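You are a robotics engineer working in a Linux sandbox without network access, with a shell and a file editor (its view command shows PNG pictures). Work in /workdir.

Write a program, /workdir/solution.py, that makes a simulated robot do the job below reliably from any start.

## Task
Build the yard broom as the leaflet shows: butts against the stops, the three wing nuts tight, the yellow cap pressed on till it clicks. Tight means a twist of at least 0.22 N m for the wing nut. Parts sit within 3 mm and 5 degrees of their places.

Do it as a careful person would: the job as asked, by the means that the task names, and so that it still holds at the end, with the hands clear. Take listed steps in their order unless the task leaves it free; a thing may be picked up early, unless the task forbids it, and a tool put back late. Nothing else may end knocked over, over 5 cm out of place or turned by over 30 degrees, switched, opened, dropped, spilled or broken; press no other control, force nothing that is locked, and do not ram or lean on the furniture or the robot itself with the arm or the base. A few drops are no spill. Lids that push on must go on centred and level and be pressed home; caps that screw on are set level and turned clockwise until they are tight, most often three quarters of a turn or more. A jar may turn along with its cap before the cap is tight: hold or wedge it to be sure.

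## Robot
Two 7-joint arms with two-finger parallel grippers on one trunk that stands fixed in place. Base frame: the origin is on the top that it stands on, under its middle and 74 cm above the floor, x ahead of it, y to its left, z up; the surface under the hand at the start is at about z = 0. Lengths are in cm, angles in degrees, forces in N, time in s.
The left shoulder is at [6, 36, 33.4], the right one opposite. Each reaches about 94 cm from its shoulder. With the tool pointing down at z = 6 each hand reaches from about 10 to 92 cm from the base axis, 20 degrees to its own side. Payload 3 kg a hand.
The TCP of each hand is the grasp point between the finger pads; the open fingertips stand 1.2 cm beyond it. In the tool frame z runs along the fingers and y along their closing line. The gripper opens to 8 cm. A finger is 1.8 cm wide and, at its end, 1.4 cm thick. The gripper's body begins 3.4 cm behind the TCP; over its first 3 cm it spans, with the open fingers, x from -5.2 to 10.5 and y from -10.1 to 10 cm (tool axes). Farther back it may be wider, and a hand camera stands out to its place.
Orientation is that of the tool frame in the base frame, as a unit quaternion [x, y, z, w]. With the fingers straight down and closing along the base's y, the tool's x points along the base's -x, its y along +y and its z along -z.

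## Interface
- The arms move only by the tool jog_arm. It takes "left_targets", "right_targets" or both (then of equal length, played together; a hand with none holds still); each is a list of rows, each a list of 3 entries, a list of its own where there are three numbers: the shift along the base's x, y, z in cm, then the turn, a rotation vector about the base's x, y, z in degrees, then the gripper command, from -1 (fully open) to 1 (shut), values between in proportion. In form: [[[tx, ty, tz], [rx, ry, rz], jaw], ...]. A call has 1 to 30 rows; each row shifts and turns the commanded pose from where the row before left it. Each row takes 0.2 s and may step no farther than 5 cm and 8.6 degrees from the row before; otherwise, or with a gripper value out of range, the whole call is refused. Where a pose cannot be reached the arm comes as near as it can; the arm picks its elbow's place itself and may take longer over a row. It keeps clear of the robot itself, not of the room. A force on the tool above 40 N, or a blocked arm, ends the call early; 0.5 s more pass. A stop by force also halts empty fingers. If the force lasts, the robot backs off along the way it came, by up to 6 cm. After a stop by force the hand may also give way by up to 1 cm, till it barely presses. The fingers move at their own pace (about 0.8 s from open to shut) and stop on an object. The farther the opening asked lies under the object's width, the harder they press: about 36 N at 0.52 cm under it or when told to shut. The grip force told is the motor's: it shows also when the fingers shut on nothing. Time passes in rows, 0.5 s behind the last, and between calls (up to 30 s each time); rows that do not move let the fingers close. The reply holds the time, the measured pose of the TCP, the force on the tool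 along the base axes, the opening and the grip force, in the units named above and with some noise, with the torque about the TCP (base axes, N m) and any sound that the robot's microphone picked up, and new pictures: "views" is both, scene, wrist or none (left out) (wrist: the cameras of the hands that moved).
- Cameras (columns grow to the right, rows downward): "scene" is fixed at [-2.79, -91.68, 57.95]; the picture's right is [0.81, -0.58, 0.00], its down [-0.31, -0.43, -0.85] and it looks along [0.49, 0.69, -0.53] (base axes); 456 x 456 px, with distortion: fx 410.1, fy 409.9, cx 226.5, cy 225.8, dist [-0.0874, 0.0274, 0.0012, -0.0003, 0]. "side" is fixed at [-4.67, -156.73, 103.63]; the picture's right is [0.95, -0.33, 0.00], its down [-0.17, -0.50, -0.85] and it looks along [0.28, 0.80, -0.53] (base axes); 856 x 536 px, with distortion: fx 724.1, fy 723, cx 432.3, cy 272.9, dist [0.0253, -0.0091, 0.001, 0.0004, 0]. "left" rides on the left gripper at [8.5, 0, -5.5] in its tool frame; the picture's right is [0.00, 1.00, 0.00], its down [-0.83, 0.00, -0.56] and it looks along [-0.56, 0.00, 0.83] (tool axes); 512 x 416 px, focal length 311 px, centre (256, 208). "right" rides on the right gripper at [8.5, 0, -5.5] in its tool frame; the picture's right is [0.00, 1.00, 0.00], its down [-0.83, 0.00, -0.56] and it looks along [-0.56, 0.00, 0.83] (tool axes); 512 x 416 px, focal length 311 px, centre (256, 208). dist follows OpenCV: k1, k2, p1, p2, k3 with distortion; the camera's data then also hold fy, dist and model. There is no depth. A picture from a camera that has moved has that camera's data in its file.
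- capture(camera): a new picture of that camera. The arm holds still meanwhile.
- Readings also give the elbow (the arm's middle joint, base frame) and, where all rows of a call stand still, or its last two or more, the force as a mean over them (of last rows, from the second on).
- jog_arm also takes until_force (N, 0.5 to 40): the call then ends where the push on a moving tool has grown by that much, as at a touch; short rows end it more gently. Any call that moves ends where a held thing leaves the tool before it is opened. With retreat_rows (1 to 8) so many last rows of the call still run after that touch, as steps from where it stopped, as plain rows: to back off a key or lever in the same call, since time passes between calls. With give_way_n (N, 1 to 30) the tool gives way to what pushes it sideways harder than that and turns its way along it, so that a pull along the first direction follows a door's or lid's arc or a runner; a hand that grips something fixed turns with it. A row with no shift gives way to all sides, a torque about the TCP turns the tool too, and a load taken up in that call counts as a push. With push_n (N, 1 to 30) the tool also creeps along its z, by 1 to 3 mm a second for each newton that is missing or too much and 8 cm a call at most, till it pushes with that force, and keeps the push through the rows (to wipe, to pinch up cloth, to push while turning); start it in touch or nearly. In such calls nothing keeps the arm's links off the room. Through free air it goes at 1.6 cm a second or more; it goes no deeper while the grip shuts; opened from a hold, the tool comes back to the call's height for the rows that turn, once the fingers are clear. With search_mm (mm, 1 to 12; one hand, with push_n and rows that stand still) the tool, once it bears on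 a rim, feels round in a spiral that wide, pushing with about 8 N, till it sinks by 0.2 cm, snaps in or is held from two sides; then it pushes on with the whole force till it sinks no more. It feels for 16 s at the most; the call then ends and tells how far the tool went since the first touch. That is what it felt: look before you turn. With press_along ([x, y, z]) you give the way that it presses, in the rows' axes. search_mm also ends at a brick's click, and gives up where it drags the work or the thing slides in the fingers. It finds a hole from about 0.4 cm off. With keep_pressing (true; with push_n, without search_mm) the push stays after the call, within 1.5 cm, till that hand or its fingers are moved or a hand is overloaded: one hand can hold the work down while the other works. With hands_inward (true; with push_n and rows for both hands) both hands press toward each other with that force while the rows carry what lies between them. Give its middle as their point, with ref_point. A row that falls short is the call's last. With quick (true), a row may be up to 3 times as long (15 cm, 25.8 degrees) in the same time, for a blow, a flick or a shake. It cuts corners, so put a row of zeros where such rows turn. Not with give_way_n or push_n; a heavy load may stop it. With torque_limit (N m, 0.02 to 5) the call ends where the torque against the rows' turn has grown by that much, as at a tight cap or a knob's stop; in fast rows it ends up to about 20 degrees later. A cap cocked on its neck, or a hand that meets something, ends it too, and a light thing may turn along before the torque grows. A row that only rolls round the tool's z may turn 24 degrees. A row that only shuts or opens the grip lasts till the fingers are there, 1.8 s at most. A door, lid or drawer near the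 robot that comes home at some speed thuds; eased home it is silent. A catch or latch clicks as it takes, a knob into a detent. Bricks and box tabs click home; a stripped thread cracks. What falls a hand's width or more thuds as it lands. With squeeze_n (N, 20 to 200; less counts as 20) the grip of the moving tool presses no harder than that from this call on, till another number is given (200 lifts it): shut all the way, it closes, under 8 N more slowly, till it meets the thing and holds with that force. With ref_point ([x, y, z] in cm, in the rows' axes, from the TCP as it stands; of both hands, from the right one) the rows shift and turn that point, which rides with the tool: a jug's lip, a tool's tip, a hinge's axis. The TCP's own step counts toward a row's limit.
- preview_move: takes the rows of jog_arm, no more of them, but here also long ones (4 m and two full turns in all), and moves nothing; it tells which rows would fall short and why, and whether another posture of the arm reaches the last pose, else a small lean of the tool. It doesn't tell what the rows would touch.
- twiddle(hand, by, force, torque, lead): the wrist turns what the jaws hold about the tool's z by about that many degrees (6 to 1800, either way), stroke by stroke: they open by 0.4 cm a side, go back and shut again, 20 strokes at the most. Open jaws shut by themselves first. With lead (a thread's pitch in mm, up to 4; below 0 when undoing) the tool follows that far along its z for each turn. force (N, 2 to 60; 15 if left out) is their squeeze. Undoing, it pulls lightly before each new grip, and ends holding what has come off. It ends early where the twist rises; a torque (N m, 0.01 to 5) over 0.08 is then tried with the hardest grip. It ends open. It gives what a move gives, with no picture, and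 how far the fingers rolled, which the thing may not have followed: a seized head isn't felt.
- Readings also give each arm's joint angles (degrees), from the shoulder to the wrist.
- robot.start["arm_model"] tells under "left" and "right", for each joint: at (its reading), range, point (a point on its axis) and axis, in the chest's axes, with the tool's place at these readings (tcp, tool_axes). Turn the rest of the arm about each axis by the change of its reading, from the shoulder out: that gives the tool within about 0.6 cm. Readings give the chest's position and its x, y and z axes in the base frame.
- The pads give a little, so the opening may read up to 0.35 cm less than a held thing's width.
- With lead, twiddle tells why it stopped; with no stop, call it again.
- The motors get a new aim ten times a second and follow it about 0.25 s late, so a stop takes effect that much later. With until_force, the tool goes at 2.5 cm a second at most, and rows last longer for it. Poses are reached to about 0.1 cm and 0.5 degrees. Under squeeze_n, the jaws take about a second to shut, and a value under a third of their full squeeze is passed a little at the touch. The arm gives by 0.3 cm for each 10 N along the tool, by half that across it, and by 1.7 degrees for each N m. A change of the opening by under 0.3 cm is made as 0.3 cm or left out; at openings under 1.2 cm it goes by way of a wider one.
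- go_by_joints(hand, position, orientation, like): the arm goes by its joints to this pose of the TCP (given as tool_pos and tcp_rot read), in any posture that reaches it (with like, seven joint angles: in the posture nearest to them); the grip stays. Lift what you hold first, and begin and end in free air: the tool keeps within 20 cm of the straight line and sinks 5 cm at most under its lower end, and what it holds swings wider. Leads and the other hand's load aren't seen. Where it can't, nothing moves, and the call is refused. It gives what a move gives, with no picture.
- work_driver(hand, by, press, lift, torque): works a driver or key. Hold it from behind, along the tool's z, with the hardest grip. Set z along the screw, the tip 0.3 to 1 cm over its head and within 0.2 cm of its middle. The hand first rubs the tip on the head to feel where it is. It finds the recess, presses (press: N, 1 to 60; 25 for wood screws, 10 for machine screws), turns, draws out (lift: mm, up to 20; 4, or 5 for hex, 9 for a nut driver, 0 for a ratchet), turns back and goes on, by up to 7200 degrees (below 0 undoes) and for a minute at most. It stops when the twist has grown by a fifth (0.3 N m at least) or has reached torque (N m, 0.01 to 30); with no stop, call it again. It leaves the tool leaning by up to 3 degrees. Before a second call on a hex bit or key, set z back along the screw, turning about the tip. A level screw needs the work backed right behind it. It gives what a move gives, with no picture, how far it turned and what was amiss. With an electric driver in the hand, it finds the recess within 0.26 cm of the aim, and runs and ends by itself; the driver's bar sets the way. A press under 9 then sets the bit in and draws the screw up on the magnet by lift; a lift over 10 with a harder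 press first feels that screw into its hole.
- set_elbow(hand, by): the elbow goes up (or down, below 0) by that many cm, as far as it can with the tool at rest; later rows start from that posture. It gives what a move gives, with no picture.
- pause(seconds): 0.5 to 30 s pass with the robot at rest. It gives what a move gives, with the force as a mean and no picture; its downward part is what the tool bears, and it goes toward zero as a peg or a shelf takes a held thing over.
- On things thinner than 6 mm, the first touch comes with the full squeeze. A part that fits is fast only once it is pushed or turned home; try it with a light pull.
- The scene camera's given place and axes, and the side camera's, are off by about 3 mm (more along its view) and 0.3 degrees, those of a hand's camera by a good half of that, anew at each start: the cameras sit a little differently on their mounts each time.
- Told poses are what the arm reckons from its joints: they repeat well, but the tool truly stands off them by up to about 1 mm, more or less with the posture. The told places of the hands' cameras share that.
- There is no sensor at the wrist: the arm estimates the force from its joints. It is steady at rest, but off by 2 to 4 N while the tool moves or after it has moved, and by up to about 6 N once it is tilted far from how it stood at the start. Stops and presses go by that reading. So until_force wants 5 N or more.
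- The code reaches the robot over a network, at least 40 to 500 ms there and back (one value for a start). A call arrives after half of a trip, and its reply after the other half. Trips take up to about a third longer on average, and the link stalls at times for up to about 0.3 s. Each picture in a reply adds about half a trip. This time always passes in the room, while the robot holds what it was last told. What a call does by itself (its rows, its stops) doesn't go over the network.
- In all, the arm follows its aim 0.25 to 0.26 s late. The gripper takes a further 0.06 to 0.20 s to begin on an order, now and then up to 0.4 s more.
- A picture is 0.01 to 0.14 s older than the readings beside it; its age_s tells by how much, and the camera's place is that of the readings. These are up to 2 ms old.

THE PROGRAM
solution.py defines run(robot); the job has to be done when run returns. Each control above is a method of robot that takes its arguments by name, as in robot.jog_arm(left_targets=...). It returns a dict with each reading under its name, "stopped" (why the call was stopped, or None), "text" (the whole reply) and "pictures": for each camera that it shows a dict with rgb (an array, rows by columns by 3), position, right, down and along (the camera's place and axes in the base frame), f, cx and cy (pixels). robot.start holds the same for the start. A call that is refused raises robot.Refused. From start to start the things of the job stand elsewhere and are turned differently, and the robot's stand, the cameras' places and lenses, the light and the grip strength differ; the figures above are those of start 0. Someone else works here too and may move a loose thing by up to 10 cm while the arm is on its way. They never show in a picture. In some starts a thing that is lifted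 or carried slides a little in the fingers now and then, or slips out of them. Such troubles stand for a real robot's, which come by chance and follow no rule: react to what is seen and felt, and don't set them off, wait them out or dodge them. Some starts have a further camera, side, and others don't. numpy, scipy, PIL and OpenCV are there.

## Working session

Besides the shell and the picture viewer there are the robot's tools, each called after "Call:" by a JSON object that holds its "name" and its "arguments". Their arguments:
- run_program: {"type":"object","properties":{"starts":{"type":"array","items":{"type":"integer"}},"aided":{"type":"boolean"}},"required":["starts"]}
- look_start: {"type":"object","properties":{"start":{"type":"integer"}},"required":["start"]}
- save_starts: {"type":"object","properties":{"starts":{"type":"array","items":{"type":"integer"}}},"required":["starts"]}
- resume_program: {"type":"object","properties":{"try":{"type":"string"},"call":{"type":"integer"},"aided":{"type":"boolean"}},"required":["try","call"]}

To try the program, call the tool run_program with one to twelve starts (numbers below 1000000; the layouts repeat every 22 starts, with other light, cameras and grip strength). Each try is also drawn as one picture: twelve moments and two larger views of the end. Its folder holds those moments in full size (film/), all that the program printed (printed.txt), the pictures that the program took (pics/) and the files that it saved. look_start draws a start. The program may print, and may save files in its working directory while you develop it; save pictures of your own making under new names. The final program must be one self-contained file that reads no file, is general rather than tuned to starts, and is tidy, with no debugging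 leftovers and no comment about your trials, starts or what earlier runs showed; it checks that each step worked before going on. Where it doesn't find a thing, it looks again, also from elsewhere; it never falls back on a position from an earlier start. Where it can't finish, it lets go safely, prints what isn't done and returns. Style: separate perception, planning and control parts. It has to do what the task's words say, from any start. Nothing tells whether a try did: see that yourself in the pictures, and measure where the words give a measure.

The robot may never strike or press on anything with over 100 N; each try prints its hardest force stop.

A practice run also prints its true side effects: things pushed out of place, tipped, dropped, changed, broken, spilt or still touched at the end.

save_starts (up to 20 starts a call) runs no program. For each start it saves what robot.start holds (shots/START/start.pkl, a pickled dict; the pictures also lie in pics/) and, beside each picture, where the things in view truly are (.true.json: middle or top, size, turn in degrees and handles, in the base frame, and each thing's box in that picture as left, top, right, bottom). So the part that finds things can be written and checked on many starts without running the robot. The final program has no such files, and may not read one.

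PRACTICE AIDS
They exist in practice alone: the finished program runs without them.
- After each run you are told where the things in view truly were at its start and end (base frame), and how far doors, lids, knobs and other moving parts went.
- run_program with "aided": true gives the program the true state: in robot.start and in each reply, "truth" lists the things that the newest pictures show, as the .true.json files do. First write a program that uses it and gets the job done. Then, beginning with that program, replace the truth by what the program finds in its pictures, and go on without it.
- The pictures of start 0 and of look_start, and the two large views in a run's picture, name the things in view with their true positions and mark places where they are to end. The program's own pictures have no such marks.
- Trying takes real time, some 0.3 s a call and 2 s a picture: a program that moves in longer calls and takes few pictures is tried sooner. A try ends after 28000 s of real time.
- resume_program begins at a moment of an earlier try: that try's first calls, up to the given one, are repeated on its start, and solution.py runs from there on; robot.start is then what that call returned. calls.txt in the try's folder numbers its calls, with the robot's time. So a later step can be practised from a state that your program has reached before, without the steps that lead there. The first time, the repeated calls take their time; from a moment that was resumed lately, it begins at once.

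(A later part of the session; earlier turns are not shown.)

```bash
cd /workdir; sed -n 420,800p src/p40*.py
```

```text
    def all(self, kind):
        return [thing for thing in self.parts + self.fixtures if thing.kind is kind]

    def loose(self, kind):
        return [thing for thing in self.all(kind) if not thing.seat]

    def fitted(self, kind):
        return [thing for thing in self.all(kind) if thing.seat]

    def one(self, kind):
        return self.all(kind)[0]

    def head(self):
        """The part by which the broom's place is seen."""
        return (self.fitted(COVER) or self.all(SHELL))[0]

    def free_seats(self, kind):
        return [seat for seat in kind.seats
                if all(np.linalg.norm((seat.p - thing.seat.p)[:2]) > 1.0 for thing in self.fitted(kind))]

    def team(self):
        """The arm that works at the handle's end, and the one that works at the head meanwhile."""
        first = int(np.argmax(self.team_comforts(self.site.R[None], self.site.p[None])))
        return self.arms[first], self.arms[1 - first]

    def steadying(self, kind):
        """The arm and the grasp that keep the broom still, by the end of its handle or by the cover's knob."""
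        arm, fixed = self.team()[kind is COVER], Obstacles(self.fixtures)
        grasps = (cover_grasps(self.site) if kind is COVER else
                  [Grasp(tool_pose((x, 0, FINGERTIP - 1.3), yaw), 2 * SPIGOT_RADIUS, 4.4) for x in (29, 26) for yaw in (180, 0)])
        for grasp in grasps:
            if self.allows(arm, self.site @ kind.seats[0] @ grasp.tool, grasp.opening, fixed):
                return arm, grasp._replace(peek=0.0)
        raise Trouble(f"the broom cannot be held by its {kind.name}")

    def turners(self, seat):
        """The arms that can give a nut in this seat half a turn at a stroke, the one with most ease first."""
        fixed, spot = Obstacles(self.fixtures), self.site(seat.p + NUT_GRIP * EZ)
        arms = [arm for arm in self.arms if all(self.allows(arm, tool_pose(spot, arm.mid_yaw(spot) + yaw), WING_CLEARANCE, fixed)
                                                for yaw in range(-90, 91, 30))]
        return sorted(arms, key=lambda arm: -min(arm.comfort(spot), 5.0))

    def team_comforts(self, axes, origins):
        """Per arm at the handle's end and per pose of the shell: how well within reach the work of both arms lies."""
        ends = [np.min([arm.comfort(axes @ (x * EX) + origins) for x in (27, 34, 41)], axis=0) + 1.5 for arm in self.arms]
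        heads = [np.min([arm.comfort(axes @ stud + origins) for stud in STUDS], axis=0) + 1.0 for arm in self.arms]
        return np.minimum(ends, heads[::-1])

    def obstacles(self, *but, also=()):
        return Obstacles([thing for thing in [*self.parts, *self.fixtures, *also] if thing not in but])

    def rooms(self, kind):
        """The rooms that the broom comes to fill before a thing of this kind is fitted.

        Till the shell is in place, bundles may lie where the fan will be.
        """
        last = 0 if kind is BUNDLE and self.loose(SHELL) else [step[0] for step in STEPS].index(kind)
        return [Thing(room, self.site) for room in {room.name: room for _, _, room in STEPS[:last + 1]}.values()]

    def set_site(self, pose):
        """The shell is to lie here, or lies here with all that is fitted to it."""
        self.site = pose
        for thing in self.parts:
            if thing.seat:
                thing.pose = pose @ thing.seat

    def floor(self, spot):
        """The height of what a small thing at this spot would lie on."""
        tops = [0.0]
        for thing, outline, top in ((self.one(TRAY), rectangle(*TRAY_HALF), TRAY_TOP), (self.one(COVER), OUTLINE, COVER_THICK)):
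            if cv2.pointPolygonTest(np.float32(outline), tuple(thing.pose.inv()(spot)[:2]), False) > 0:
                tops.append(thing.pose.p[2] + top)
        return max(tops)

    def floors(self, spot):
        """The heights on which a small thing near this spot may lie."""
        return {self.floor(spot + 1.5 * level(yaw)) for yaw in range(0, 360, 45)}

    def vacant(self, points):
        """Which of these points lie on no known thing but the tray."""
        leaflet = self.one(LEAFLET)
        local = leaflet.pose.inv()(points * (1, 1, 0))
        known = Obstacles([t for t in self.parts + self.fixtures if not t.lost and t.kind not in (TRAY, LEAFLET)])
        return (known.clearances(points) > 0.7) & ((local[:, 0] < -0.5) | (np.abs(local[:, 1]) > LEAFLET_HALF + 2))

    def is_new(self, kind, pose):
        """Whether a thing at this pose is none of those of its kind whose places are known."""
        return all(other.lost or np.linalg.norm(other.middle - pose(middle_of(kind))) > 1.5 for other in self.all(kind))

    def in_the_way(self, body, margin):
        return Obstacles([thing for thing in self.parts if not thing.seat]).near(body, margin)

    def site_costs(self, axes, origins):
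        """Per pose of the shell: how strained the arms are there, and how much must go by way of the table."""
        def comfort(point):
            return np.array([arm.comfort(axes @ point + origins) for arm in self.arms])

        knob, fan = KNOB_X * EX, [slot(number)(15 * EX) for number in (0, 7)]
        errands = [(self.one(BAR).middle, knob, 3.0), (self.one(COVER).pose(knob), knob, 1.5),
                   (self.one(HANDLE).pose(11 * EX), 12 * EX, 0.5)]
        errands += [(bundle.pose(15 * EX), np.mean(fan, axis=0), 0.7) for bundle in self.all(BUNDLE)]
        errands += [(washer.middle, stud, 0.7) for washer in self.all(WASHER) for stud in STUDS]
        costs = sum(cost * np.all(np.minimum(comfort(place), [[arm.comfort(source)] for arm in self.arms]) < 0.5, axis=0)
                    for source, place, cost in errands)
        alone = np.min([comfort(place).max(0) for place in (*fan, *STUDS, 12 * EX)], axis=0)
        together = self.team_comforts(axes, origins).max(0)
        return costs - 2 * np.minimum(alone, 3) - np.minimum(together, 3) + 50 * (np.minimum(alone, together) < 0)

    def roomy_sites(self):
        """The axes and origins of the shell's poses at which the broom and the hands keep clear of the fixtures."""
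        fixed, axes, origins = Obstacles(self.fixtures), [], []
        spots = GRID[(GRID[:, 0] > 20) & (GRID[:, 0] < 64) & (GRID[:, 1] % 2 == 0)]
        rooms = [(fixed.clearances(GRID, z), balls([solid._replace(high=(*solid.high[:2], solid.low[2]))
                                                    for room in kinds for solid in room.solids], 3.0))
                 for z, kinds in ((1.0, (TAIL_ROOM, LANE_ROOM, FAN_ROOM, HEAD_ROOM)), (7.0, (HAND_ROOM,)))]
        for yaw in range(2, 360, 4):
            free = spots
            for clearances, body in rooms:
                for points in np.array_split(moved(Pose.flat(0, 0, 0, yaw), body), 8):
                    free = free[np.all(clearances[grid_cells(free[:, None] + points[:, :2])] > 0.9, axis=1)]
            axes += [turn(yaw * EZ)] * len(free)
            origins += [(*spot, 0.0) for spot in free]
        return np.reshape(axes, (-1, 3, 3)), np.reshape(origins, (-1, 3))

    def likely_sites(self, count):
        """Poses for the shell, well apart, that leave room for the broom; each with its cost, best first."""
        axes, origins = self.roomy_sites()
        costs = self.site_costs(axes, origins)
        loose = Obstacles([thing for thing in self.parts if thing.kind is not SHELL])
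        head, rest = balls(HEAD_ROOM.solids, 2.5), balls(FAN_ROOM.solids + LANE_ROOM.solids + TAIL_ROOM.solids, 2.5)
        found = []
        for number in np.argsort(costs)[:min(1500, np.sum(costs < 40))]:
            pose = Pose(origins[number], axes[number])
            cost = sum(2.0 if thing.kind is BUNDLE else 1.0 for thing in loose.near(moved(pose, head), 1.0))
            found.append((costs[number] + cost + 0.3 * len(loose.near(moved(pose, rest), 0.5)), pose))
        sites = []
        for cost, pose in sorted(found, key=lambda site: site[0]):
            if all(np.linalg.norm(pose(STUDS) - other(STUDS), axis=1).max() > 4.0 for _, other in sites):
                sites.append((cost, pose))
        return sites[:count]

    def rehearse(self, site):
        """Play the whole job through in thought; tell how much has to go by way of the table."""
        shop, cost = copy.copy(self), 0.0
        shop.parts, shop.site = [copy.copy(thing) for thing in self.parts], site
        if not all([shop.steadying(HANDLE), shop.steadying(COVER), *(shop.team()[1] in shop.turners(s) for s in NUT.seats[::6])]):
            raise Trouble("the nuts are out of reach")
        for _ in range(MOST_MOVES):
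            way = shop.next_move()
            if way is None:
                return cost
            way.thing.seat = way.seat
            way.thing.pose = way.target if way.seat else way.thing.kind.rest(way.target)
            cost += 0 if way.seat else {WASHER.name: 8.0, BAR.name: 5.0}.get(way.thing.kind.name, 0.6)
            log('   ', way.thing.kind.name, way.arm.side, 'IN' if way.seat else way.thing.middle[:2])
        raise Trouble("the plan leads nowhere")

    def choose_site(self):
        """The best of the first few likely sites at which the whole job can be done."""
        workable = []
        for cost, site in self.likely_sites(12):
            try:
                workable.append((cost + self.rehearse(site), site))
                log('site', fp(site), round(cost, 1), round(workable[-1][0], 1))
            except Trouble as trouble:
                log('site', fp(site), round(cost, 1), trouble)
                continue
            if len(workable) == 3:
                break
        if not workable:
            raise Trouble("there is no room to build the broom")
        self.site = min(workable, key=lambda choice: choice[0])[1]

    def parking_stance(self, arm):
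        """High up and drawn in, turned away from the other arm as far as the wall lets it."""
        walls = Obstacles(self.all(WALL))
        for yaw in np.sign(arm.shoulder[1]) * np.arange(50, -31, -10):
            stance = np.r_[arm.shoulder[:2] + 32 * level(yaw)[:2], 42, yaw, 0, 0]
            if not walls.near(moved(stance_pose(stance), gripper_balls(8.0)), 6.0):
                break
        return stance

    def allows(self, arm, tool, opening, obstacles, peek=0.0):
        """Whether the arm can come down to this tool pose from above."""
        if tool.R[2, 2] > -0.3 or np.linalg.norm((tool.p - arm.shoulder)[:2]) > 90:
            return False
        stance, hand = arm.stance(tool), gripper_balls(round(opening, 1))
        body, above = moved(tool, hand), [backed(stance, HOVER), backed(stance, HOVER, peek)]
        return (lowest(body) > -0.05 and arm.ease([stance, raised(stance, LIFT), *above]) > 0
                and not any(other is arm and np.all(np.abs(stance - failed) < (2, 2, 10, 12, 5, 5)) for other, failed in self.refused)
                and not obstacles.near(body, 0.1, shy=True) and not obstacles.meet_arm(arm, stance)
                and not any(obstacles.near(moved(stance_pose(up), hand), 0.9, shy=True) for up in above))

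    def picks(self, thing, pose, exact=False, without=(), also=(), under=np.inf):
        """The arms and grasps, under a cost, by which a thing at this pose can be taken, were some things gone or others there."""
        obstacles = self.obstacles(thing, *without, also=also)
        grasps = [grasp._replace(peek=grasp.peek * exact) for grasp in thing.kind.grasps(pose)
                  if grasp.cost < under and (grasp.exact or not exact)]
        return [(arm, grasp) for grasp in grasps for arm in self.arms
                if self.allows(arm, pose @ grasp.tool, grasp.opening, obstacles, grasp.peek)]

    def effort(self, way):
        """What a transfer costs: a poor grasp, much turning, a strained arm."""
        start, goal = (way.arm.stance(end @ way.grasp.tool) for end in (way.thing.pose, way.target))
        return way.grasp.cost + abs(goal[3] - start[3]) / 60 - min(way.arm.ease([start, goal]), 6.0)

    def fittings(self, thing, picks, seats):
        """The transfers by which these picks go on into these seats."""
        fixed = Obstacles(self.fixtures)
        arms = self.turners(seats[0]) if thing.kind is NUT else self.team()[:1] if thing.kind in (GRIP, CAP) else self.arms
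        return (Transfer(thing, arm, grasp, self.site @ seat, seat) for arm, grasp in picks if arm in arms
                for seat in seats if self.allows(arm, self.site @ seat @ grasp.tool, grasp.opening, fixed))

    def fitters(self, thing, seats):
        """The arms that can put a thing in one of these seats."""
        grasps = [grasp for grasp in thing.kind.grasps(self.site @ seats[0]) if grasp.exact]
        return [arm for arm in self.arms if any(self.fittings(thing, [(arm, grasp) for grasp in grasps], seats))]

    def deliveries(self, thing, seats):
        """The ways to bring a thing to one of these seats, best first."""
        return sorted(self.fittings(thing, self.picks(thing, thing.pose, exact=True), seats), key=self.effort)

    def parkings(self, thing, picks, takers):
        """Ways to set a thing down clear of all else and of the broom, best within reach of one of the takers."""
        others = self.obstacles(thing)
        room = np.min([others.clearances(GRID) - 1.6, Obstacles(self.rooms(thing.kind)).clearances(GRID) - 2.0,
                       GRID[:, 0] - 12.0, 78.0 - GRID[:, 0]], axis=0)
        spots = GRID[(room > 0) & np.all(GRID % 2 == 0, axis=1)]
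        spots = np.column_stack([spots, np.zeros(len(spots))])
        reach = np.max([arm.comfort(spots) for arm in takers], axis=0)
        base = np.linalg.norm(spots - thing.middle, axis=1) / 10 - np.minimum(reach, 0) * 2 - np.minimum(reach, 8) / 3
        body, choices = balls(thing.kind.solids, 2.5), []
        for number, (arm, grasp) in enumerate(picks[:12]):
            for spin in range(-180, 180, 15):
                tool = tool_pose((0, 0, 0), arm.stance(thing.pose @ grasp.tool)[3] + spin, grasp.put)
                target = tool @ grasp.tool.inv()
                height = 0.08 - min(lowest(moved(target, body)), -lowest_corner(grasp.put))
                target = target.shifted(height * EZ - target(middle_of(thing.kind)) * (1, 1, 0))
                tool, footprint = target @ grasp.tool, moved(target, body)
                need = footprint[:, 3] + 6.0 * (footprint[:, 2] > 6)
                spare = np.min(room[grid_cells(spots[:, None, :2] + footprint[:, :2])] - need, axis=1)
                free = spots[spare > 0]
                if not len(free):
                    continue
                stances = arm.stance(tool) + np.column_stack([free, np.zeros_like(free)])
                ease = np.minimum(arm.eases(stances), arm.eases(raised(stances, LIFT)))
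                costs = ((base - np.minimum(spare, 2.5))[spare > 0] + grasp.cost + number / 4 + abs(spin) / 60
                         - np.minimum(ease, 4) / 2 + 1000 * (ease <= 0))
                for rank in range(8):
                    best = np.argmin(costs)
                    if costs[best] < 500:
                        choices.append((costs[best] + rank, arm, grasp, target.shifted(free[best])))
                    costs[np.linalg.norm(free - free[best], axis=1) < 5.0] += 1000
        for _, arm, grasp, target in sorted(choices, key=lambda choice: choice[0]):
            if self.allows(arm, target @ grasp.tool, grasp.opening, others):
                yield Transfer(thing, arm, grasp, target)

    def side_step(self, thing, seats=None):
        """A move of a thing to where it can be fitted from, or at least nearer to that; None if there is none.

        Without seats it must go in any case, and any place will do from which it can be taken again.
        """
        wanted, rooms = seats or self.free_seats(thing.kind), self.rooms(thing.kind)
        takers = self.fitters(thing, wanted) or self.arms
        picks = sorted(self.picks(thing, thing.pose), key=lambda pick: self.effort(Transfer(thing, *pick, thing.pose)))

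        def merit(pose):
            if any(self.fittings(thing, self.picks(thing, pose, exact=True, also=rooms), wanted)):
                return 3
            arms = [arm for arm, _ in self.picks(thing, pose, also=rooms, under=LAST_RESORT)]
            return bool(arms) + any(arm in takers for arm in arms)

        best = (merit(thing.pose) if seats else 0, None)
        for count, way in enumerate(itertools.islice(self.parkings(thing, picks, takers) if picks else (), 150)):
            best = max(best, (merit(thing.kind.rest(way.target)), way), key=lambda choice: choice[0])
            if best[0] == 3 or best[1] and (count > 60 or way.grasp.cost >= LAST_RESORT and best[0] == 2):
                break
        return best[1]

    def make_way(self, things, seats=None):
        """A side step of one of these things or, failing that, of a thing that keeps the hands from one."""
        blockers = (other for thing in things for other in self.parts if other is not thing and not other.seat
                    and len(self.picks(thing, thing.pose, without=[other])) > len(self.picks(thing, thing.pose)))
        for way in itertools.chain((self.side_step(thing, seats) for thing in things), map(self.side_step, blockers)):
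            if way:
                return way
        raise Trouble(f"the {things[0].kind.name} cannot be moved")

    def next_bundle(self):
        """A move toward filling the groove that has least in its way, best with a bundle that is in the way."""
        body = balls(BUNDLE.solids)
        blocked = {seat: self.in_the_way(moved(self.site @ seat, body), 2.0) for seat in self.free_seats(BUNDLE)}
        seat = min(blocked, key=lambda s: len(blocked[s]) - 0.9 * any(thing.kind is BUNDLE for thing in blocked[s]))
        bundles = sorted([thing for thing in blocked[seat] if thing.kind is BUNDLE] or self.loose(BUNDLE),
                         key=lambda bundle: -sum(bundle in things for things in blocked.values()))
        if any(thing is not bundles[0] for thing in blocked[seat]):
            return self.make_way([t for t in blocked[seat] if t.kind is not BUNDLE] or bundles[::-1])
        ways = (way for bundle in bundles for way in self.deliveries(bundle, [seat]))
        return next(ways, None) or self.make_way(bundles, [seat])

    def hemmed_in(self):
        """The parts that can be taken now, but not once the broom has grown beside them."""
        for thing in self.parts:
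            rooms = self.rooms(thing.kind) if thing.kind in (WASHER, NUT, GRIP, CAP) else self.rooms(SHELL)
            if (thing.kind is not SHELL and Obstacles(rooms).near(thing.body, 10.0) and self.picks(thing, thing.pose)
                    and not self.picks(thing, thing.pose, also=rooms)):
                yield thing

    def next_part(self, kind, room):
        """A move toward filling the seat of this kind that the fewest loose parts can get to."""
        blockers = [t for t in self.in_the_way(moved(self.site, balls(room.solids)), 1.0) if t.kind is not kind]
        if blockers:
            return self.make_way(blockers)
        if kind is SHELL:
            for way in filter(None, map(self.side_step, self.hemmed_in())):
                return way
        groups = [list(seats) for _, seats in itertools.groupby(self.free_seats(kind), lambda seat: tuple(seat.p))]
        seats, ways = min(((seats, [way for thing in self.loose(kind) for way in self.deliveries(thing, seats)])
                           for seats in groups), key=lambda choice: len({way.thing for way in choice[1]}))
        if not ways:
            return self.make_way(self.loose(kind), seats)
        return min(ways, key=self.effort)

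    def next_move(self):
        """The transfer that the job calls for next. A standing grip is laid down early, lest it be knocked over."""
        grip = self.one(GRIP)
        if is_upright(grip.pose, 0) and self.picks(grip, grip.pose, under=LAST_RESORT):
            way = self.side_step(grip)
            if way and way.grasp.cost < LAST_RESORT:
                return way
        for kind, _, room in STEPS:
            if self.loose(kind):
                return self.next_bundle() if kind is BUNDLE else self.next_part(kind, room)
        return None

    def routes(self, arm, start, goal, opening, load, obstacles):
        """Ways from one stance to another, clear of the obstacles: up, across, by a hub if need be, down."""
        hand = gripper_balls(round(opening, 1))

        def clear(stances, margin):
            stances = np.vstack([stances[:1]] + [between(a, b, 2.5, 6.0) for a, b in zip(stances, stances[1:])])
            if arm.ease(stances[1:]) < min(0.0, arm.ease(start) - 1.0) or obstacles.meet_arm(arm, stances[1:]):
                return False
            axes = stance_axes(stances)
            for body, shy in ((load, False), (hand, True)):
                if body is not None:
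                    points = (body[:, :3] @ axes.transpose(0, 2, 1) + stances[:, None, :3]).reshape(-1, 3)
                    swept = np.column_stack([points, np.tile(body[:, 3], len(stances))])
                    if lowest(swept) < min(margin, 0.5) or obstacles.near(swept, margin, shy):
                        return False
            return True

        first, last = (end * (1, 1, 1, 1, 0, 0) for end in (start, goal))
        crossings = [[start, goal], [start, first, last, goal]]
        for x, y in itertools.product(range(30, 62, 6), range(-48, 84, 8)):
            turns = [np.array([x, y, 0, yaw, 0, 0]) for yaw in (start[3], (start[3] + goal[3]) / 2, goal[3])]
            crossings += [[start, turns[1], goal], [start, *turns[::2], goal], [start, first, *turns[::2], last, goal]]
        choices = [(rise + 3 * len(way) + np.linalg.norm(np.diff(np.array(way)[:, :2], axis=0), axis=1).sum(), rise, way)
                   for way in crossings for rise in (0, 3, 7, 12, 20, 30)]
        for _, rise, way in sorted(choices, key=lambda choice: choice[0])[:400]:
            way = np.array(way)
            way[:, 2] = np.maximum(way[:, 2], min(start[2], goal[2]) + rise)
            if clear(way, 0.8):
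                yield [*way, goal]

    def lookouts(self):
        """Spots from over which the whole of the work's part of the table can be seen."""
        first, last = self.one(OTHER_WORK).pose.p[1] + 12, self.all(WALL)[-1].pose.p[1] - 18
        return np.array(list(itertools.product((30, 54), np.linspace(first, last, 5))))

    def viewpoints(self, arm, eye, near):
        """Stances that put the hand camera at this place, looking down; those like a given stance first."""
        tools = [tool_pose(eye, near[3] + yaw, -20) @ Pose(-CAMERA_MOUNT.p) for yaw in range(0, 360, 20)]
        stances = [arm.stance(tool) for tool in tools if self.allows(arm, tool, 8.0, self.obstacles())]
        return sorted(stances, key=lambda s: abs(s[3] - near[3]) / 30 - min(arm.ease(s), 4.0))
```

```bash
cd /workdir; cat src/p50*.py src/p60*.py
```

```text
# ======================================================================================
# Control
# ======================================================================================

class Hand:
    """One arm with its gripper and its camera. It keeps the last readings and knows its load."""

    def __init__(self, robot, arm):
        self.robot, self.arm, self.side = robot, arm, arm.side
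        self.camera = Camera()
        self.bias = np.zeros(3)
        self.opening = 8.0
        self.load = self.held = self.seen = self.grasp = self.source = None
        self.read(robot.start)

    def read(self, reply):
        mine = {key[len(self.side) + 1:]: value for key, value in reply.items() if key.startswith(self.side)}
        self.tool = Pose(mine["tool_pos"] + self.bias, Rotation.from_quat(mine["tcp_rot"]).as_matrix())
        self.width, self.force, self.moment = mine["width"], np.array(mine["wrist_force"]), np.array(mine["moment"])
        self.stopped, self.reply = reply["stopped"], reply
        if self.load:
            self.load.pose = self.tool @ self.held

    @property
    def stance(self):
        return self.arm.stance(self.tool)

    def path(self, stances, step=4.5, angle=8.0):
        """The stances, a row apart, that lead from where the tool is through these."""
        path = [self.stance]
        for stance in stances:
            path.extend(between(path[-1], stance, step, angle))
        return path[1:]

    def rows(self, stances, step=4.9, angle=8.5):
        poses = [stance_pose(stance) for stance in [self.stance, *self.path(stances, step, angle)]]
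        return [self.row(b.p - a.p, turn_vector(b.R @ a.R.T)) for a, b in zip(poses, poses[1:])]

    def row(self, shift=(0, 0, 0), spin=(0, 0, 0)):
        return [[float(x) for x in shift], [float(x) for x in spin], float(np.clip(1 - self.opening / 4, -1, 1))]

    def jog(self, rows, **options):
        self.read(self.robot.jog_arm(**{self.side + "_targets": rows}, **options))

    def reaches(self, stances):
        """Ask the robot whether the arm gets through these stances."""
        reply = self.robot.preview_move(**{self.side + "_targets": self.rows(stances, 40.0, 40.0)[:30]})
        return not reply.get(self.side + " hand would fall short")

    def square(self):
        """The elbow drifts sideways as the arm moves about; bring it back while the tool stays."""
        joints = self.reply[self.side + "_joint angles"]
        if abs(joints[2]) > (8 if self.arm.cramped else 22) and self.tool.p[2] > 7.0:
            with contextlib.suppress(self.robot.Refused):
                self.read(self.robot.go_by_joints(
                    hand=self.side, position=self.reply[self.side + "_tool_pos"],
                    orientation=self.reply[self.side + "_tcp_rot"],
                    like=[float(angle) for angle in self.arm.squared(self.stance, joints)]))

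    def move(self, *stances, step=4.5):
        """Go a short way through free air."""
        self.jog(self.rows(stances, step)[:30])
        if self.stopped or np.linalg.norm(stances[-1][:3] - self.tool.p) > 1.0:
            raise Trouble(f"the {self.side} arm was held up: {self.stopped or 'out of reach'}")

    def follow(self, route, step):
        """Go a long way; beside a wall in short legs, so that the elbow cannot drift into it."""
        path, size = self.path(route, step), 4 if self.arm.cramped else 26
        for first in range(0, len(path), size):
            self.square()
            self.move(*path[first:first + size], step=4.9)
        self.square()

    def settle(self, stance, within=0.12, points=((0, 0, 0),)):
        """Bring these points of the tool right over their places at a stance.

        The joints stick in small steps, so the tool is lifted a little and comes down anew till it is there.
        """
        goal = stance_pose(stance)
        for attempt in range(16):
            if np.linalg.norm((goal(points) - self.tool(points)) * (1, 1, 0.3), axis=1).max() < within + 0.003 * attempt:
                return
            self.jog([self.row(goal.p - self.tool.p + 0.8 * EZ, turn_vector(goal.R @ self.tool.R.T)), self.row()]
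                     + [self.row(-drop * EZ) for drop in (0.4, 0.25, 0.15)])

    def feel(self, shift, force=6.0, step=0.3):
        """Shift the tool slowly; tell whether something was met on the way."""
        count = int(np.clip(np.ceil(np.linalg.norm(shift) / step), 1, 30))
        self.jog([self.row(shift / count)] * count, until_force=force)
        return bool(self.stopped)

    def sink(self, height, force=6.0, step=0.3):
        return self.feel((height - self.tool.p[2]) * EZ, force, step)

    def roll(self, angle, step, still=0, **options):
        """Turn the upright tool about itself, then stand still for some rows; tell whether it was stopped."""
        count = int(np.ceil(abs(angle) / step))
        self.jog([self.row(spin=angle / count * EZ)] * count + [self.row()] * still, **options)
        return bool(self.stopped)

    def open(self, opening):
        self.opening, self.load = opening, None
        self.jog([self.row()])

    def shut(self):
        self.opening = 0.0
        self.jog([self.row()])

    def hold(self, thing, held):
        self.load, self.held = thing, held
        thing.pose = self.tool @ held

    def placing(self, pose):
        """The stance that puts the load at this pose."""
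        return self.arm.stance(pose @ self.held.inv())

    def grips(self, width):
        return -0.55 < self.width - width < 0.35

    def withdraw(self):
        """Straight up from among the things, then back along the tool."""
        up = raised(self.stance, LIFT)
        self.move(up, backed(up, HOVER - LIFT), step=2.5)

    def picture(self):
        self.jog([self.row()], views="wrist")
        return self.reply["pictures"][self.side]

    def look(self):
        """Take a picture, and from now on count the tool's place as that picture does."""
        view = View(self.picture(), self.camera, self.width)
        self.bias += view.tool.p - self.tool.p
        self.read(self.reply)
        return view


class Handler:
    """Finds, takes, carries and sets down things with both hands, and checks each of these."""

    def __init__(self, robot):
        start = robot.start
        arms = [Arm(side, start["arm_model"][side], start["chest position"]) for side in ("left", "right")]
        self.robot, self.hands, self.shop = robot, [Hand(robot, arm) for arm in arms], Workshop(arms)
        self.together = False

    def hand(self, arm):
        return self.hands[self.shop.arms.index(arm)]

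    def other(self, hand):
        return self.hands[1 - self.hands.index(hand)]

    def travel(self, hand, goal, then=()):
        """Bring a hand to a stance by a clear route, from which it can also go on through those of then."""
        load = moved(hand.held, balls(hand.load.kind.solids)) if hand.load else None
        things = [thing for thing in self.shop.parts + self.shop.fixtures if thing is not hand.load]
        obstacles = Obstacles(things + [Thing(IDLE_HAND, self.other(hand).tool)])
        for route in itertools.islice(self.shop.routes(hand.arm, hand.stance, goal, hand.opening, load, obstacles), 8):
            if hand.reaches([*route, *then]):
                hand.follow(route, 3.5 if hand.load else 4.8)
                return
        self.shop.refused.append((hand.arm, [goal, *then][-1]))
        raise NoWay(f"the {hand.side} hand has no clear way")

    def park(self, hand):
        stance = self.shop.parking_stance(hand.arm)
        if np.linalg.norm(hand.tool.p - stance[:3]) > 2.0:
            self.travel(hand, stance)

    def bring(self, hand, goal, then=()):
        """Travel, with the other hand out of the way unless the two work together."""
        if not self.together:
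            self.park(self.other(hand))
        self.travel(hand, goal, then)

    def survey(self, tour):
        """Pictures of the table from high up, as near these places as the arms get, with the cameras calibrated."""
        pictures = {hand: [] for hand in self.hands}
        for side, x, y, pitch, roll in tour:
            hand = self.hands[side]
            hand.jog(hand.rows([np.array([x, y, 36, 0, pitch, roll], float)]))
            if pitch < -20:
                pictures[hand].append(hand.picture())
        for hand in self.hands:
            calibrate(hand.camera, pictures[hand], hand.width)
        return [View(picture, hand.camera, hand.width) for hand in self.hands for picture in pictures[hand]]

    def look_down(self, point, height, hand=None):
        """A view from straight over a point, by this hand or else by the one that gets there more easily."""
        eye = np.r_[point[:2], height]
        for hand in [hand] if hand else sorted(self.hands, key=lambda h: abs(np.linalg.norm(eye - h.arm.shoulder) - 48)):
            hand.opening = 8.0
            for stance in self.shop.viewpoints(hand.arm, eye, hand.stance)[:3]:
                try:
                    self.bring(hand, stance)
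                    return hand.look()
                except NoWay:
                    continue
        raise NoWay("no hand can look there")

    def look_closely(self, spot):
        """A view of a spot from as near as a hand can get; None where none can."""
        for height, shift in itertools.product((17, 22, 28), ((0, 0), (-5, 0), (5, 0), (-9, 0))):
            try:
                return self.look_down(spot[:2] + shift, height)
            except NoWay:
                continue

    def sightings(self, kind, views, examined):
        """The poses at which these views show things of a kind that are not yet accounted for.

        Washers and nuts show only as specks from afar, so each new speck gets a close look.
        """
        if kind is not WASHER and kind is not NUT:
            yield from (pose for pose in kind.find(views) if self.shop.is_new(kind, pose))
            return
        for spot in find_specks(views, self.shop.vacant):
            if all(np.linalg.norm(spot - other) > 2.0 for other in examined):
                examined.append(spot)
                view = self.look_closely(spot)
                fits = [kind.find(spot, floor, [view]) for floor in self.shop.floors(spot) if view]
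                log('speck', spot, [(fp(fit.pose), round(fit.share, 2), fit.seen) for fit in fits])
                yield from (pose for pose in good(fits, 0.5)[:1] if self.shop.is_new(kind, pose))

    def search(self, kind, near):
        """Look for a thing: over a place, round about that, and then all over the table."""
        about = [near[:2] + 12 * level(yaw)[:2] for yaw in (90, 270, 0, 180)]
        views, examined = [], []
        for point in [near, *about, *sorted(self.shop.lookouts(), key=lambda spot: np.linalg.norm(spot - near[:2]))]:
            try:
                views.append(self.look_down(point, 36))
            except NoWay:
                continue
            for pose in self.sightings(kind, views[-3:], examined):
                log('found', kind.name, fp(pose))
                return pose
        raise Trouble(f"a {kind.name} is not to be found")

    def find_again(self, thing):
        thing.lost, thing.seat = True, None
        pose = self.search(thing.kind, thing.middle)
        if thing.kind is GRIP and pose.R[:, 0] @ thing.pose.R[:, 0] < 0 and not is_upright(pose, 0):
            pose = half_turned(pose, GRIP_LENGTH)
        thing.pose, thing.lost = pose, False

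    def refit(self, thing, view):
        """Correct a thing's pose from a close view; tell whether it is still there."""
        if thing.kind is WASHER or thing.kind is NUT:
            fit = thing.kind.find(thing.middle, self.shop.floor(thing.middle), [view])
            if thing.kind is WASHER or fit.pose.R[:, 0] @ thing.pose.R[:, 0] < 0:
                fit = fit._replace(pose=Pose(fit.pose.p, thing.pose.R) if thing.kind is WASHER else half_turned(fit.pose))
        else:
            slack = IN_BROOM if thing.seat and thing.kind is not SHELL else ON_TABLE
            fit = fit_pose(thing.kind.shape, thing.pose, [view], slack, (14, 9, 6, 4, 3, 2, 1.5), Pose(thing.middle))
        log('refit', thing.kind.name, fp(thing.pose), '->', fp(fit.pose), round(fit.share, 2), fit.seen)
        if fit.share > 0.45:
            thing.pose = fit.pose
        return fit.share > 0.45

    def top_view(self, hand, thing):
        """A view of a thing from where the hand is or, if that is too slanting to measure by, from above."""
        if unit((hand.tool @ CAMERA_MOUNT).p - thing.middle)[2] < 0.6 and not is_upright(thing.pose, 0):
            with contextlib.suppress(NoWay):
                return self.look_down(thing.middle, 17, hand)
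        return hand.look()

    def confirm(self, thing, view):
        if not self.refit(thing, view):
            thing.lost = True
            raise Trouble(f"the {thing.kind.name} is not where it was")

    def reach_for(self, hand, thing, grasp):
        """Look at a thing from close by, bring the fingers round it and shut them."""
        hand.opening = grasp.opening
        goal = hand.arm.stance(thing.pose @ grasp.tool)
        self.bring(hand, backed(goal, HOVER, grasp.peek), [backed(goal, HOVER), goal])
        before = thing.pose
        self.confirm(thing, self.top_view(hand, thing) if abs(goal[4]) > 15 else hand.look())
        if thing.pose.R[:, 2] @ before.R[:, 2] < 0.8:
            raise Trouble(f"the {thing.kind.name} does not lie as it did")
        hand.opening, goal = grasp.opening, hand.arm.stance(thing.pose @ grasp.tool)
        along = stance_axes(goal)[:, 2]
        if abs(goal[4] - hand.stance[4]) > 5 or abs(goal[3] - hand.stance[3]) > 10:
            self.travel(hand, backed(goal, HOVER), [goal])
        hand.move(backed(goal, HOVER), backed(goal, LIFT))
        hand.settle(backed(goal, LIFT), 0.06 if thing.kind is WASHER or thing.kind is NUT else 0.12)
        if hand.feel(along * (goal[2] - hand.tool.p[2]) / along[2], 8.0, 0.5) and hand.tool.p[2] > goal[2] + 0.3:
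            thing.lost = not thing.seat
            raise Trouble(f"the fingers met something over the {thing.kind.name}")
        hand.shut()
        log('width', hand.width, 'expected', grasp.width)
        if not hand.grips(grasp.width):
            thing.lost = not thing.seat
            raise Trouble(f"the fingers missed the {thing.kind.name}")

    def take(self, way):
        thing, hand, grasp = way.thing, self.hand(way.arm), way.grasp
        self.reach_for(hand, thing, grasp)
        off = (hand.tool.inv() @ thing.pose @ grasp.tool).p
        hand.hold(thing, grasp.tool.inv().shifted(off * (1, 0, 1)))
        hand.grasp, hand.source, hand.seen = grasp, hand.tool, hand.held
        if thing.kind is BUNDLE and grasp.peek:
            hand.seen = self.see_load(hand)
        hand.withdraw()
        return hand

    def see_load(self, hand):
        """How the load sits in the fingers, by the hand's camera."""
        kind = hand.load.kind
        slack = (0.5, 0.05, 0.15, {HANDLE.name: 8, COVER.name: 2}.get(kind.name, 0.3), 1.0 if kind is BUNDLE else 3.0, 0.5)
        view = hand.look()
        fit = max((fit_pose(kind.shape, hand.load.pose.shifted(shift * hand.tool.R[:, 0]), [view], slack,
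                            (9, 6, 4, 3, 2, 1.5), hand.tool) for shift in (0, 0.25, -0.25, 0.5, -0.5, 0.8, -0.8)),
                  key=lambda fit: fit.share - 0.25 * np.linalg.norm((hand.tool @ hand.seen).p - fit.pose.p))
        held = hand.tool.inv() @ fit.pose
        change = held @ hand.held.inv()
        log('in hand', kind.name, change.p, turn_vector(change.R), round(fit.share, 2), fit.seen)
        if fit.share < 0.3 or not hand.grips(hand.grasp.width):
            raise Trouble(f"the {kind.name} is not in the fingers as it was taken")
        return held

    def check_load(self, hand):
        """Allow for what the load has slid in the fingers; tell by how much it has turned.

        Small parts are measured better before they are taken, so there only a clear slip counts.
        """
        seen = self.see_load(hand)
        change = seen @ hand.seen.inv()
        turned = np.linalg.norm(turn_vector(change.R))
        if hand.load.kind not in (WASHER, NUT) or np.linalg.norm(seen.p - hand.seen.p) > 0.18 or turned > 4.0:
            hand.seen = seen
            hand.hold(hand.load, change @ hand.held)
        return turned

    def set_down(self, hand, tool):
        """Let the load go with the tool at this pose, and see where it came to rest."""
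        thing, goal = hand.load, hand.arm.stance(tool)
        self.bring(hand, backed(raised(goal, LIFT), HOVER - LIFT), [goal])
        hand.move(raised(goal, LIFT), raised(goal, 1.5), step=2.5)
        hand.sink(goal[2])
        hand.open(hand.grasp.opening)
        if lowest(thing.body) < 0.6:
            thing.pose = thing.kind.rest(thing.pose)
        hand.move(backed(hand.stance, LIFT), backed(hand.stance, HOVER), step=2.5)
        if not self.refit(thing, self.top_view(hand, thing)):
            self.find_again(thing)

    def transfer(self, way):
        self.set_down(self.take(way), way.target @ way.grasp.tool)

    def free_hands(self):
        """Put back what the hands hold, and draw them off."""
        self.together = False
        for hand in self.hands:
            hand.jog([hand.row()])
            if hand.load and not hand.grips(hand.grasp.width):
                hand.load.lost, hand.load = True, None
            if not hand.load and hand.opening < hand.width + 0.3:
                hand.open(min(hand.width + 1.2, 8.0))
            if hand.tool.p[2] < 12:
                hand.withdraw()
        for hand in self.hands:
            if hand.load:
                self.set_down(hand, hand.source)

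    def find_broom(self):
        """Look for the broom's head round where it was."""
        head = self.shop.head()
        view = self.look_down(head.middle, 36)
        poses = [head.pose @ Pose.flat(0, 0, 0, yaw) for yaw in range(-21, 22, 3)]
        head.pose, = search_pose(head.kind.shape, poses, [view], level_shifts(10.5, 0.3), 2.5)
        self.sight_broom(view)

    def sight_broom(self, view):
        head = self.shop.head()
        self.confirm(head, view)
        self.shop.set_site(rests_level(0)(head.pose))

    def recover(self):
        """Free the hands and find what was lost. Parts that are fast in the broom are found with it."""
        self.free_hands()
        fast = [t for t in self.shop.parts if t.lost and t.seat and t.kind not in (BUNDLE, WASHER)]
        if fast and self.shop.fitted(BUNDLE):
            self.find_broom()
            for thing in fast:
                thing.lost = False
        for thing in self.shop.parts:
            if thing.lost:
                self.find_again(thing)
```

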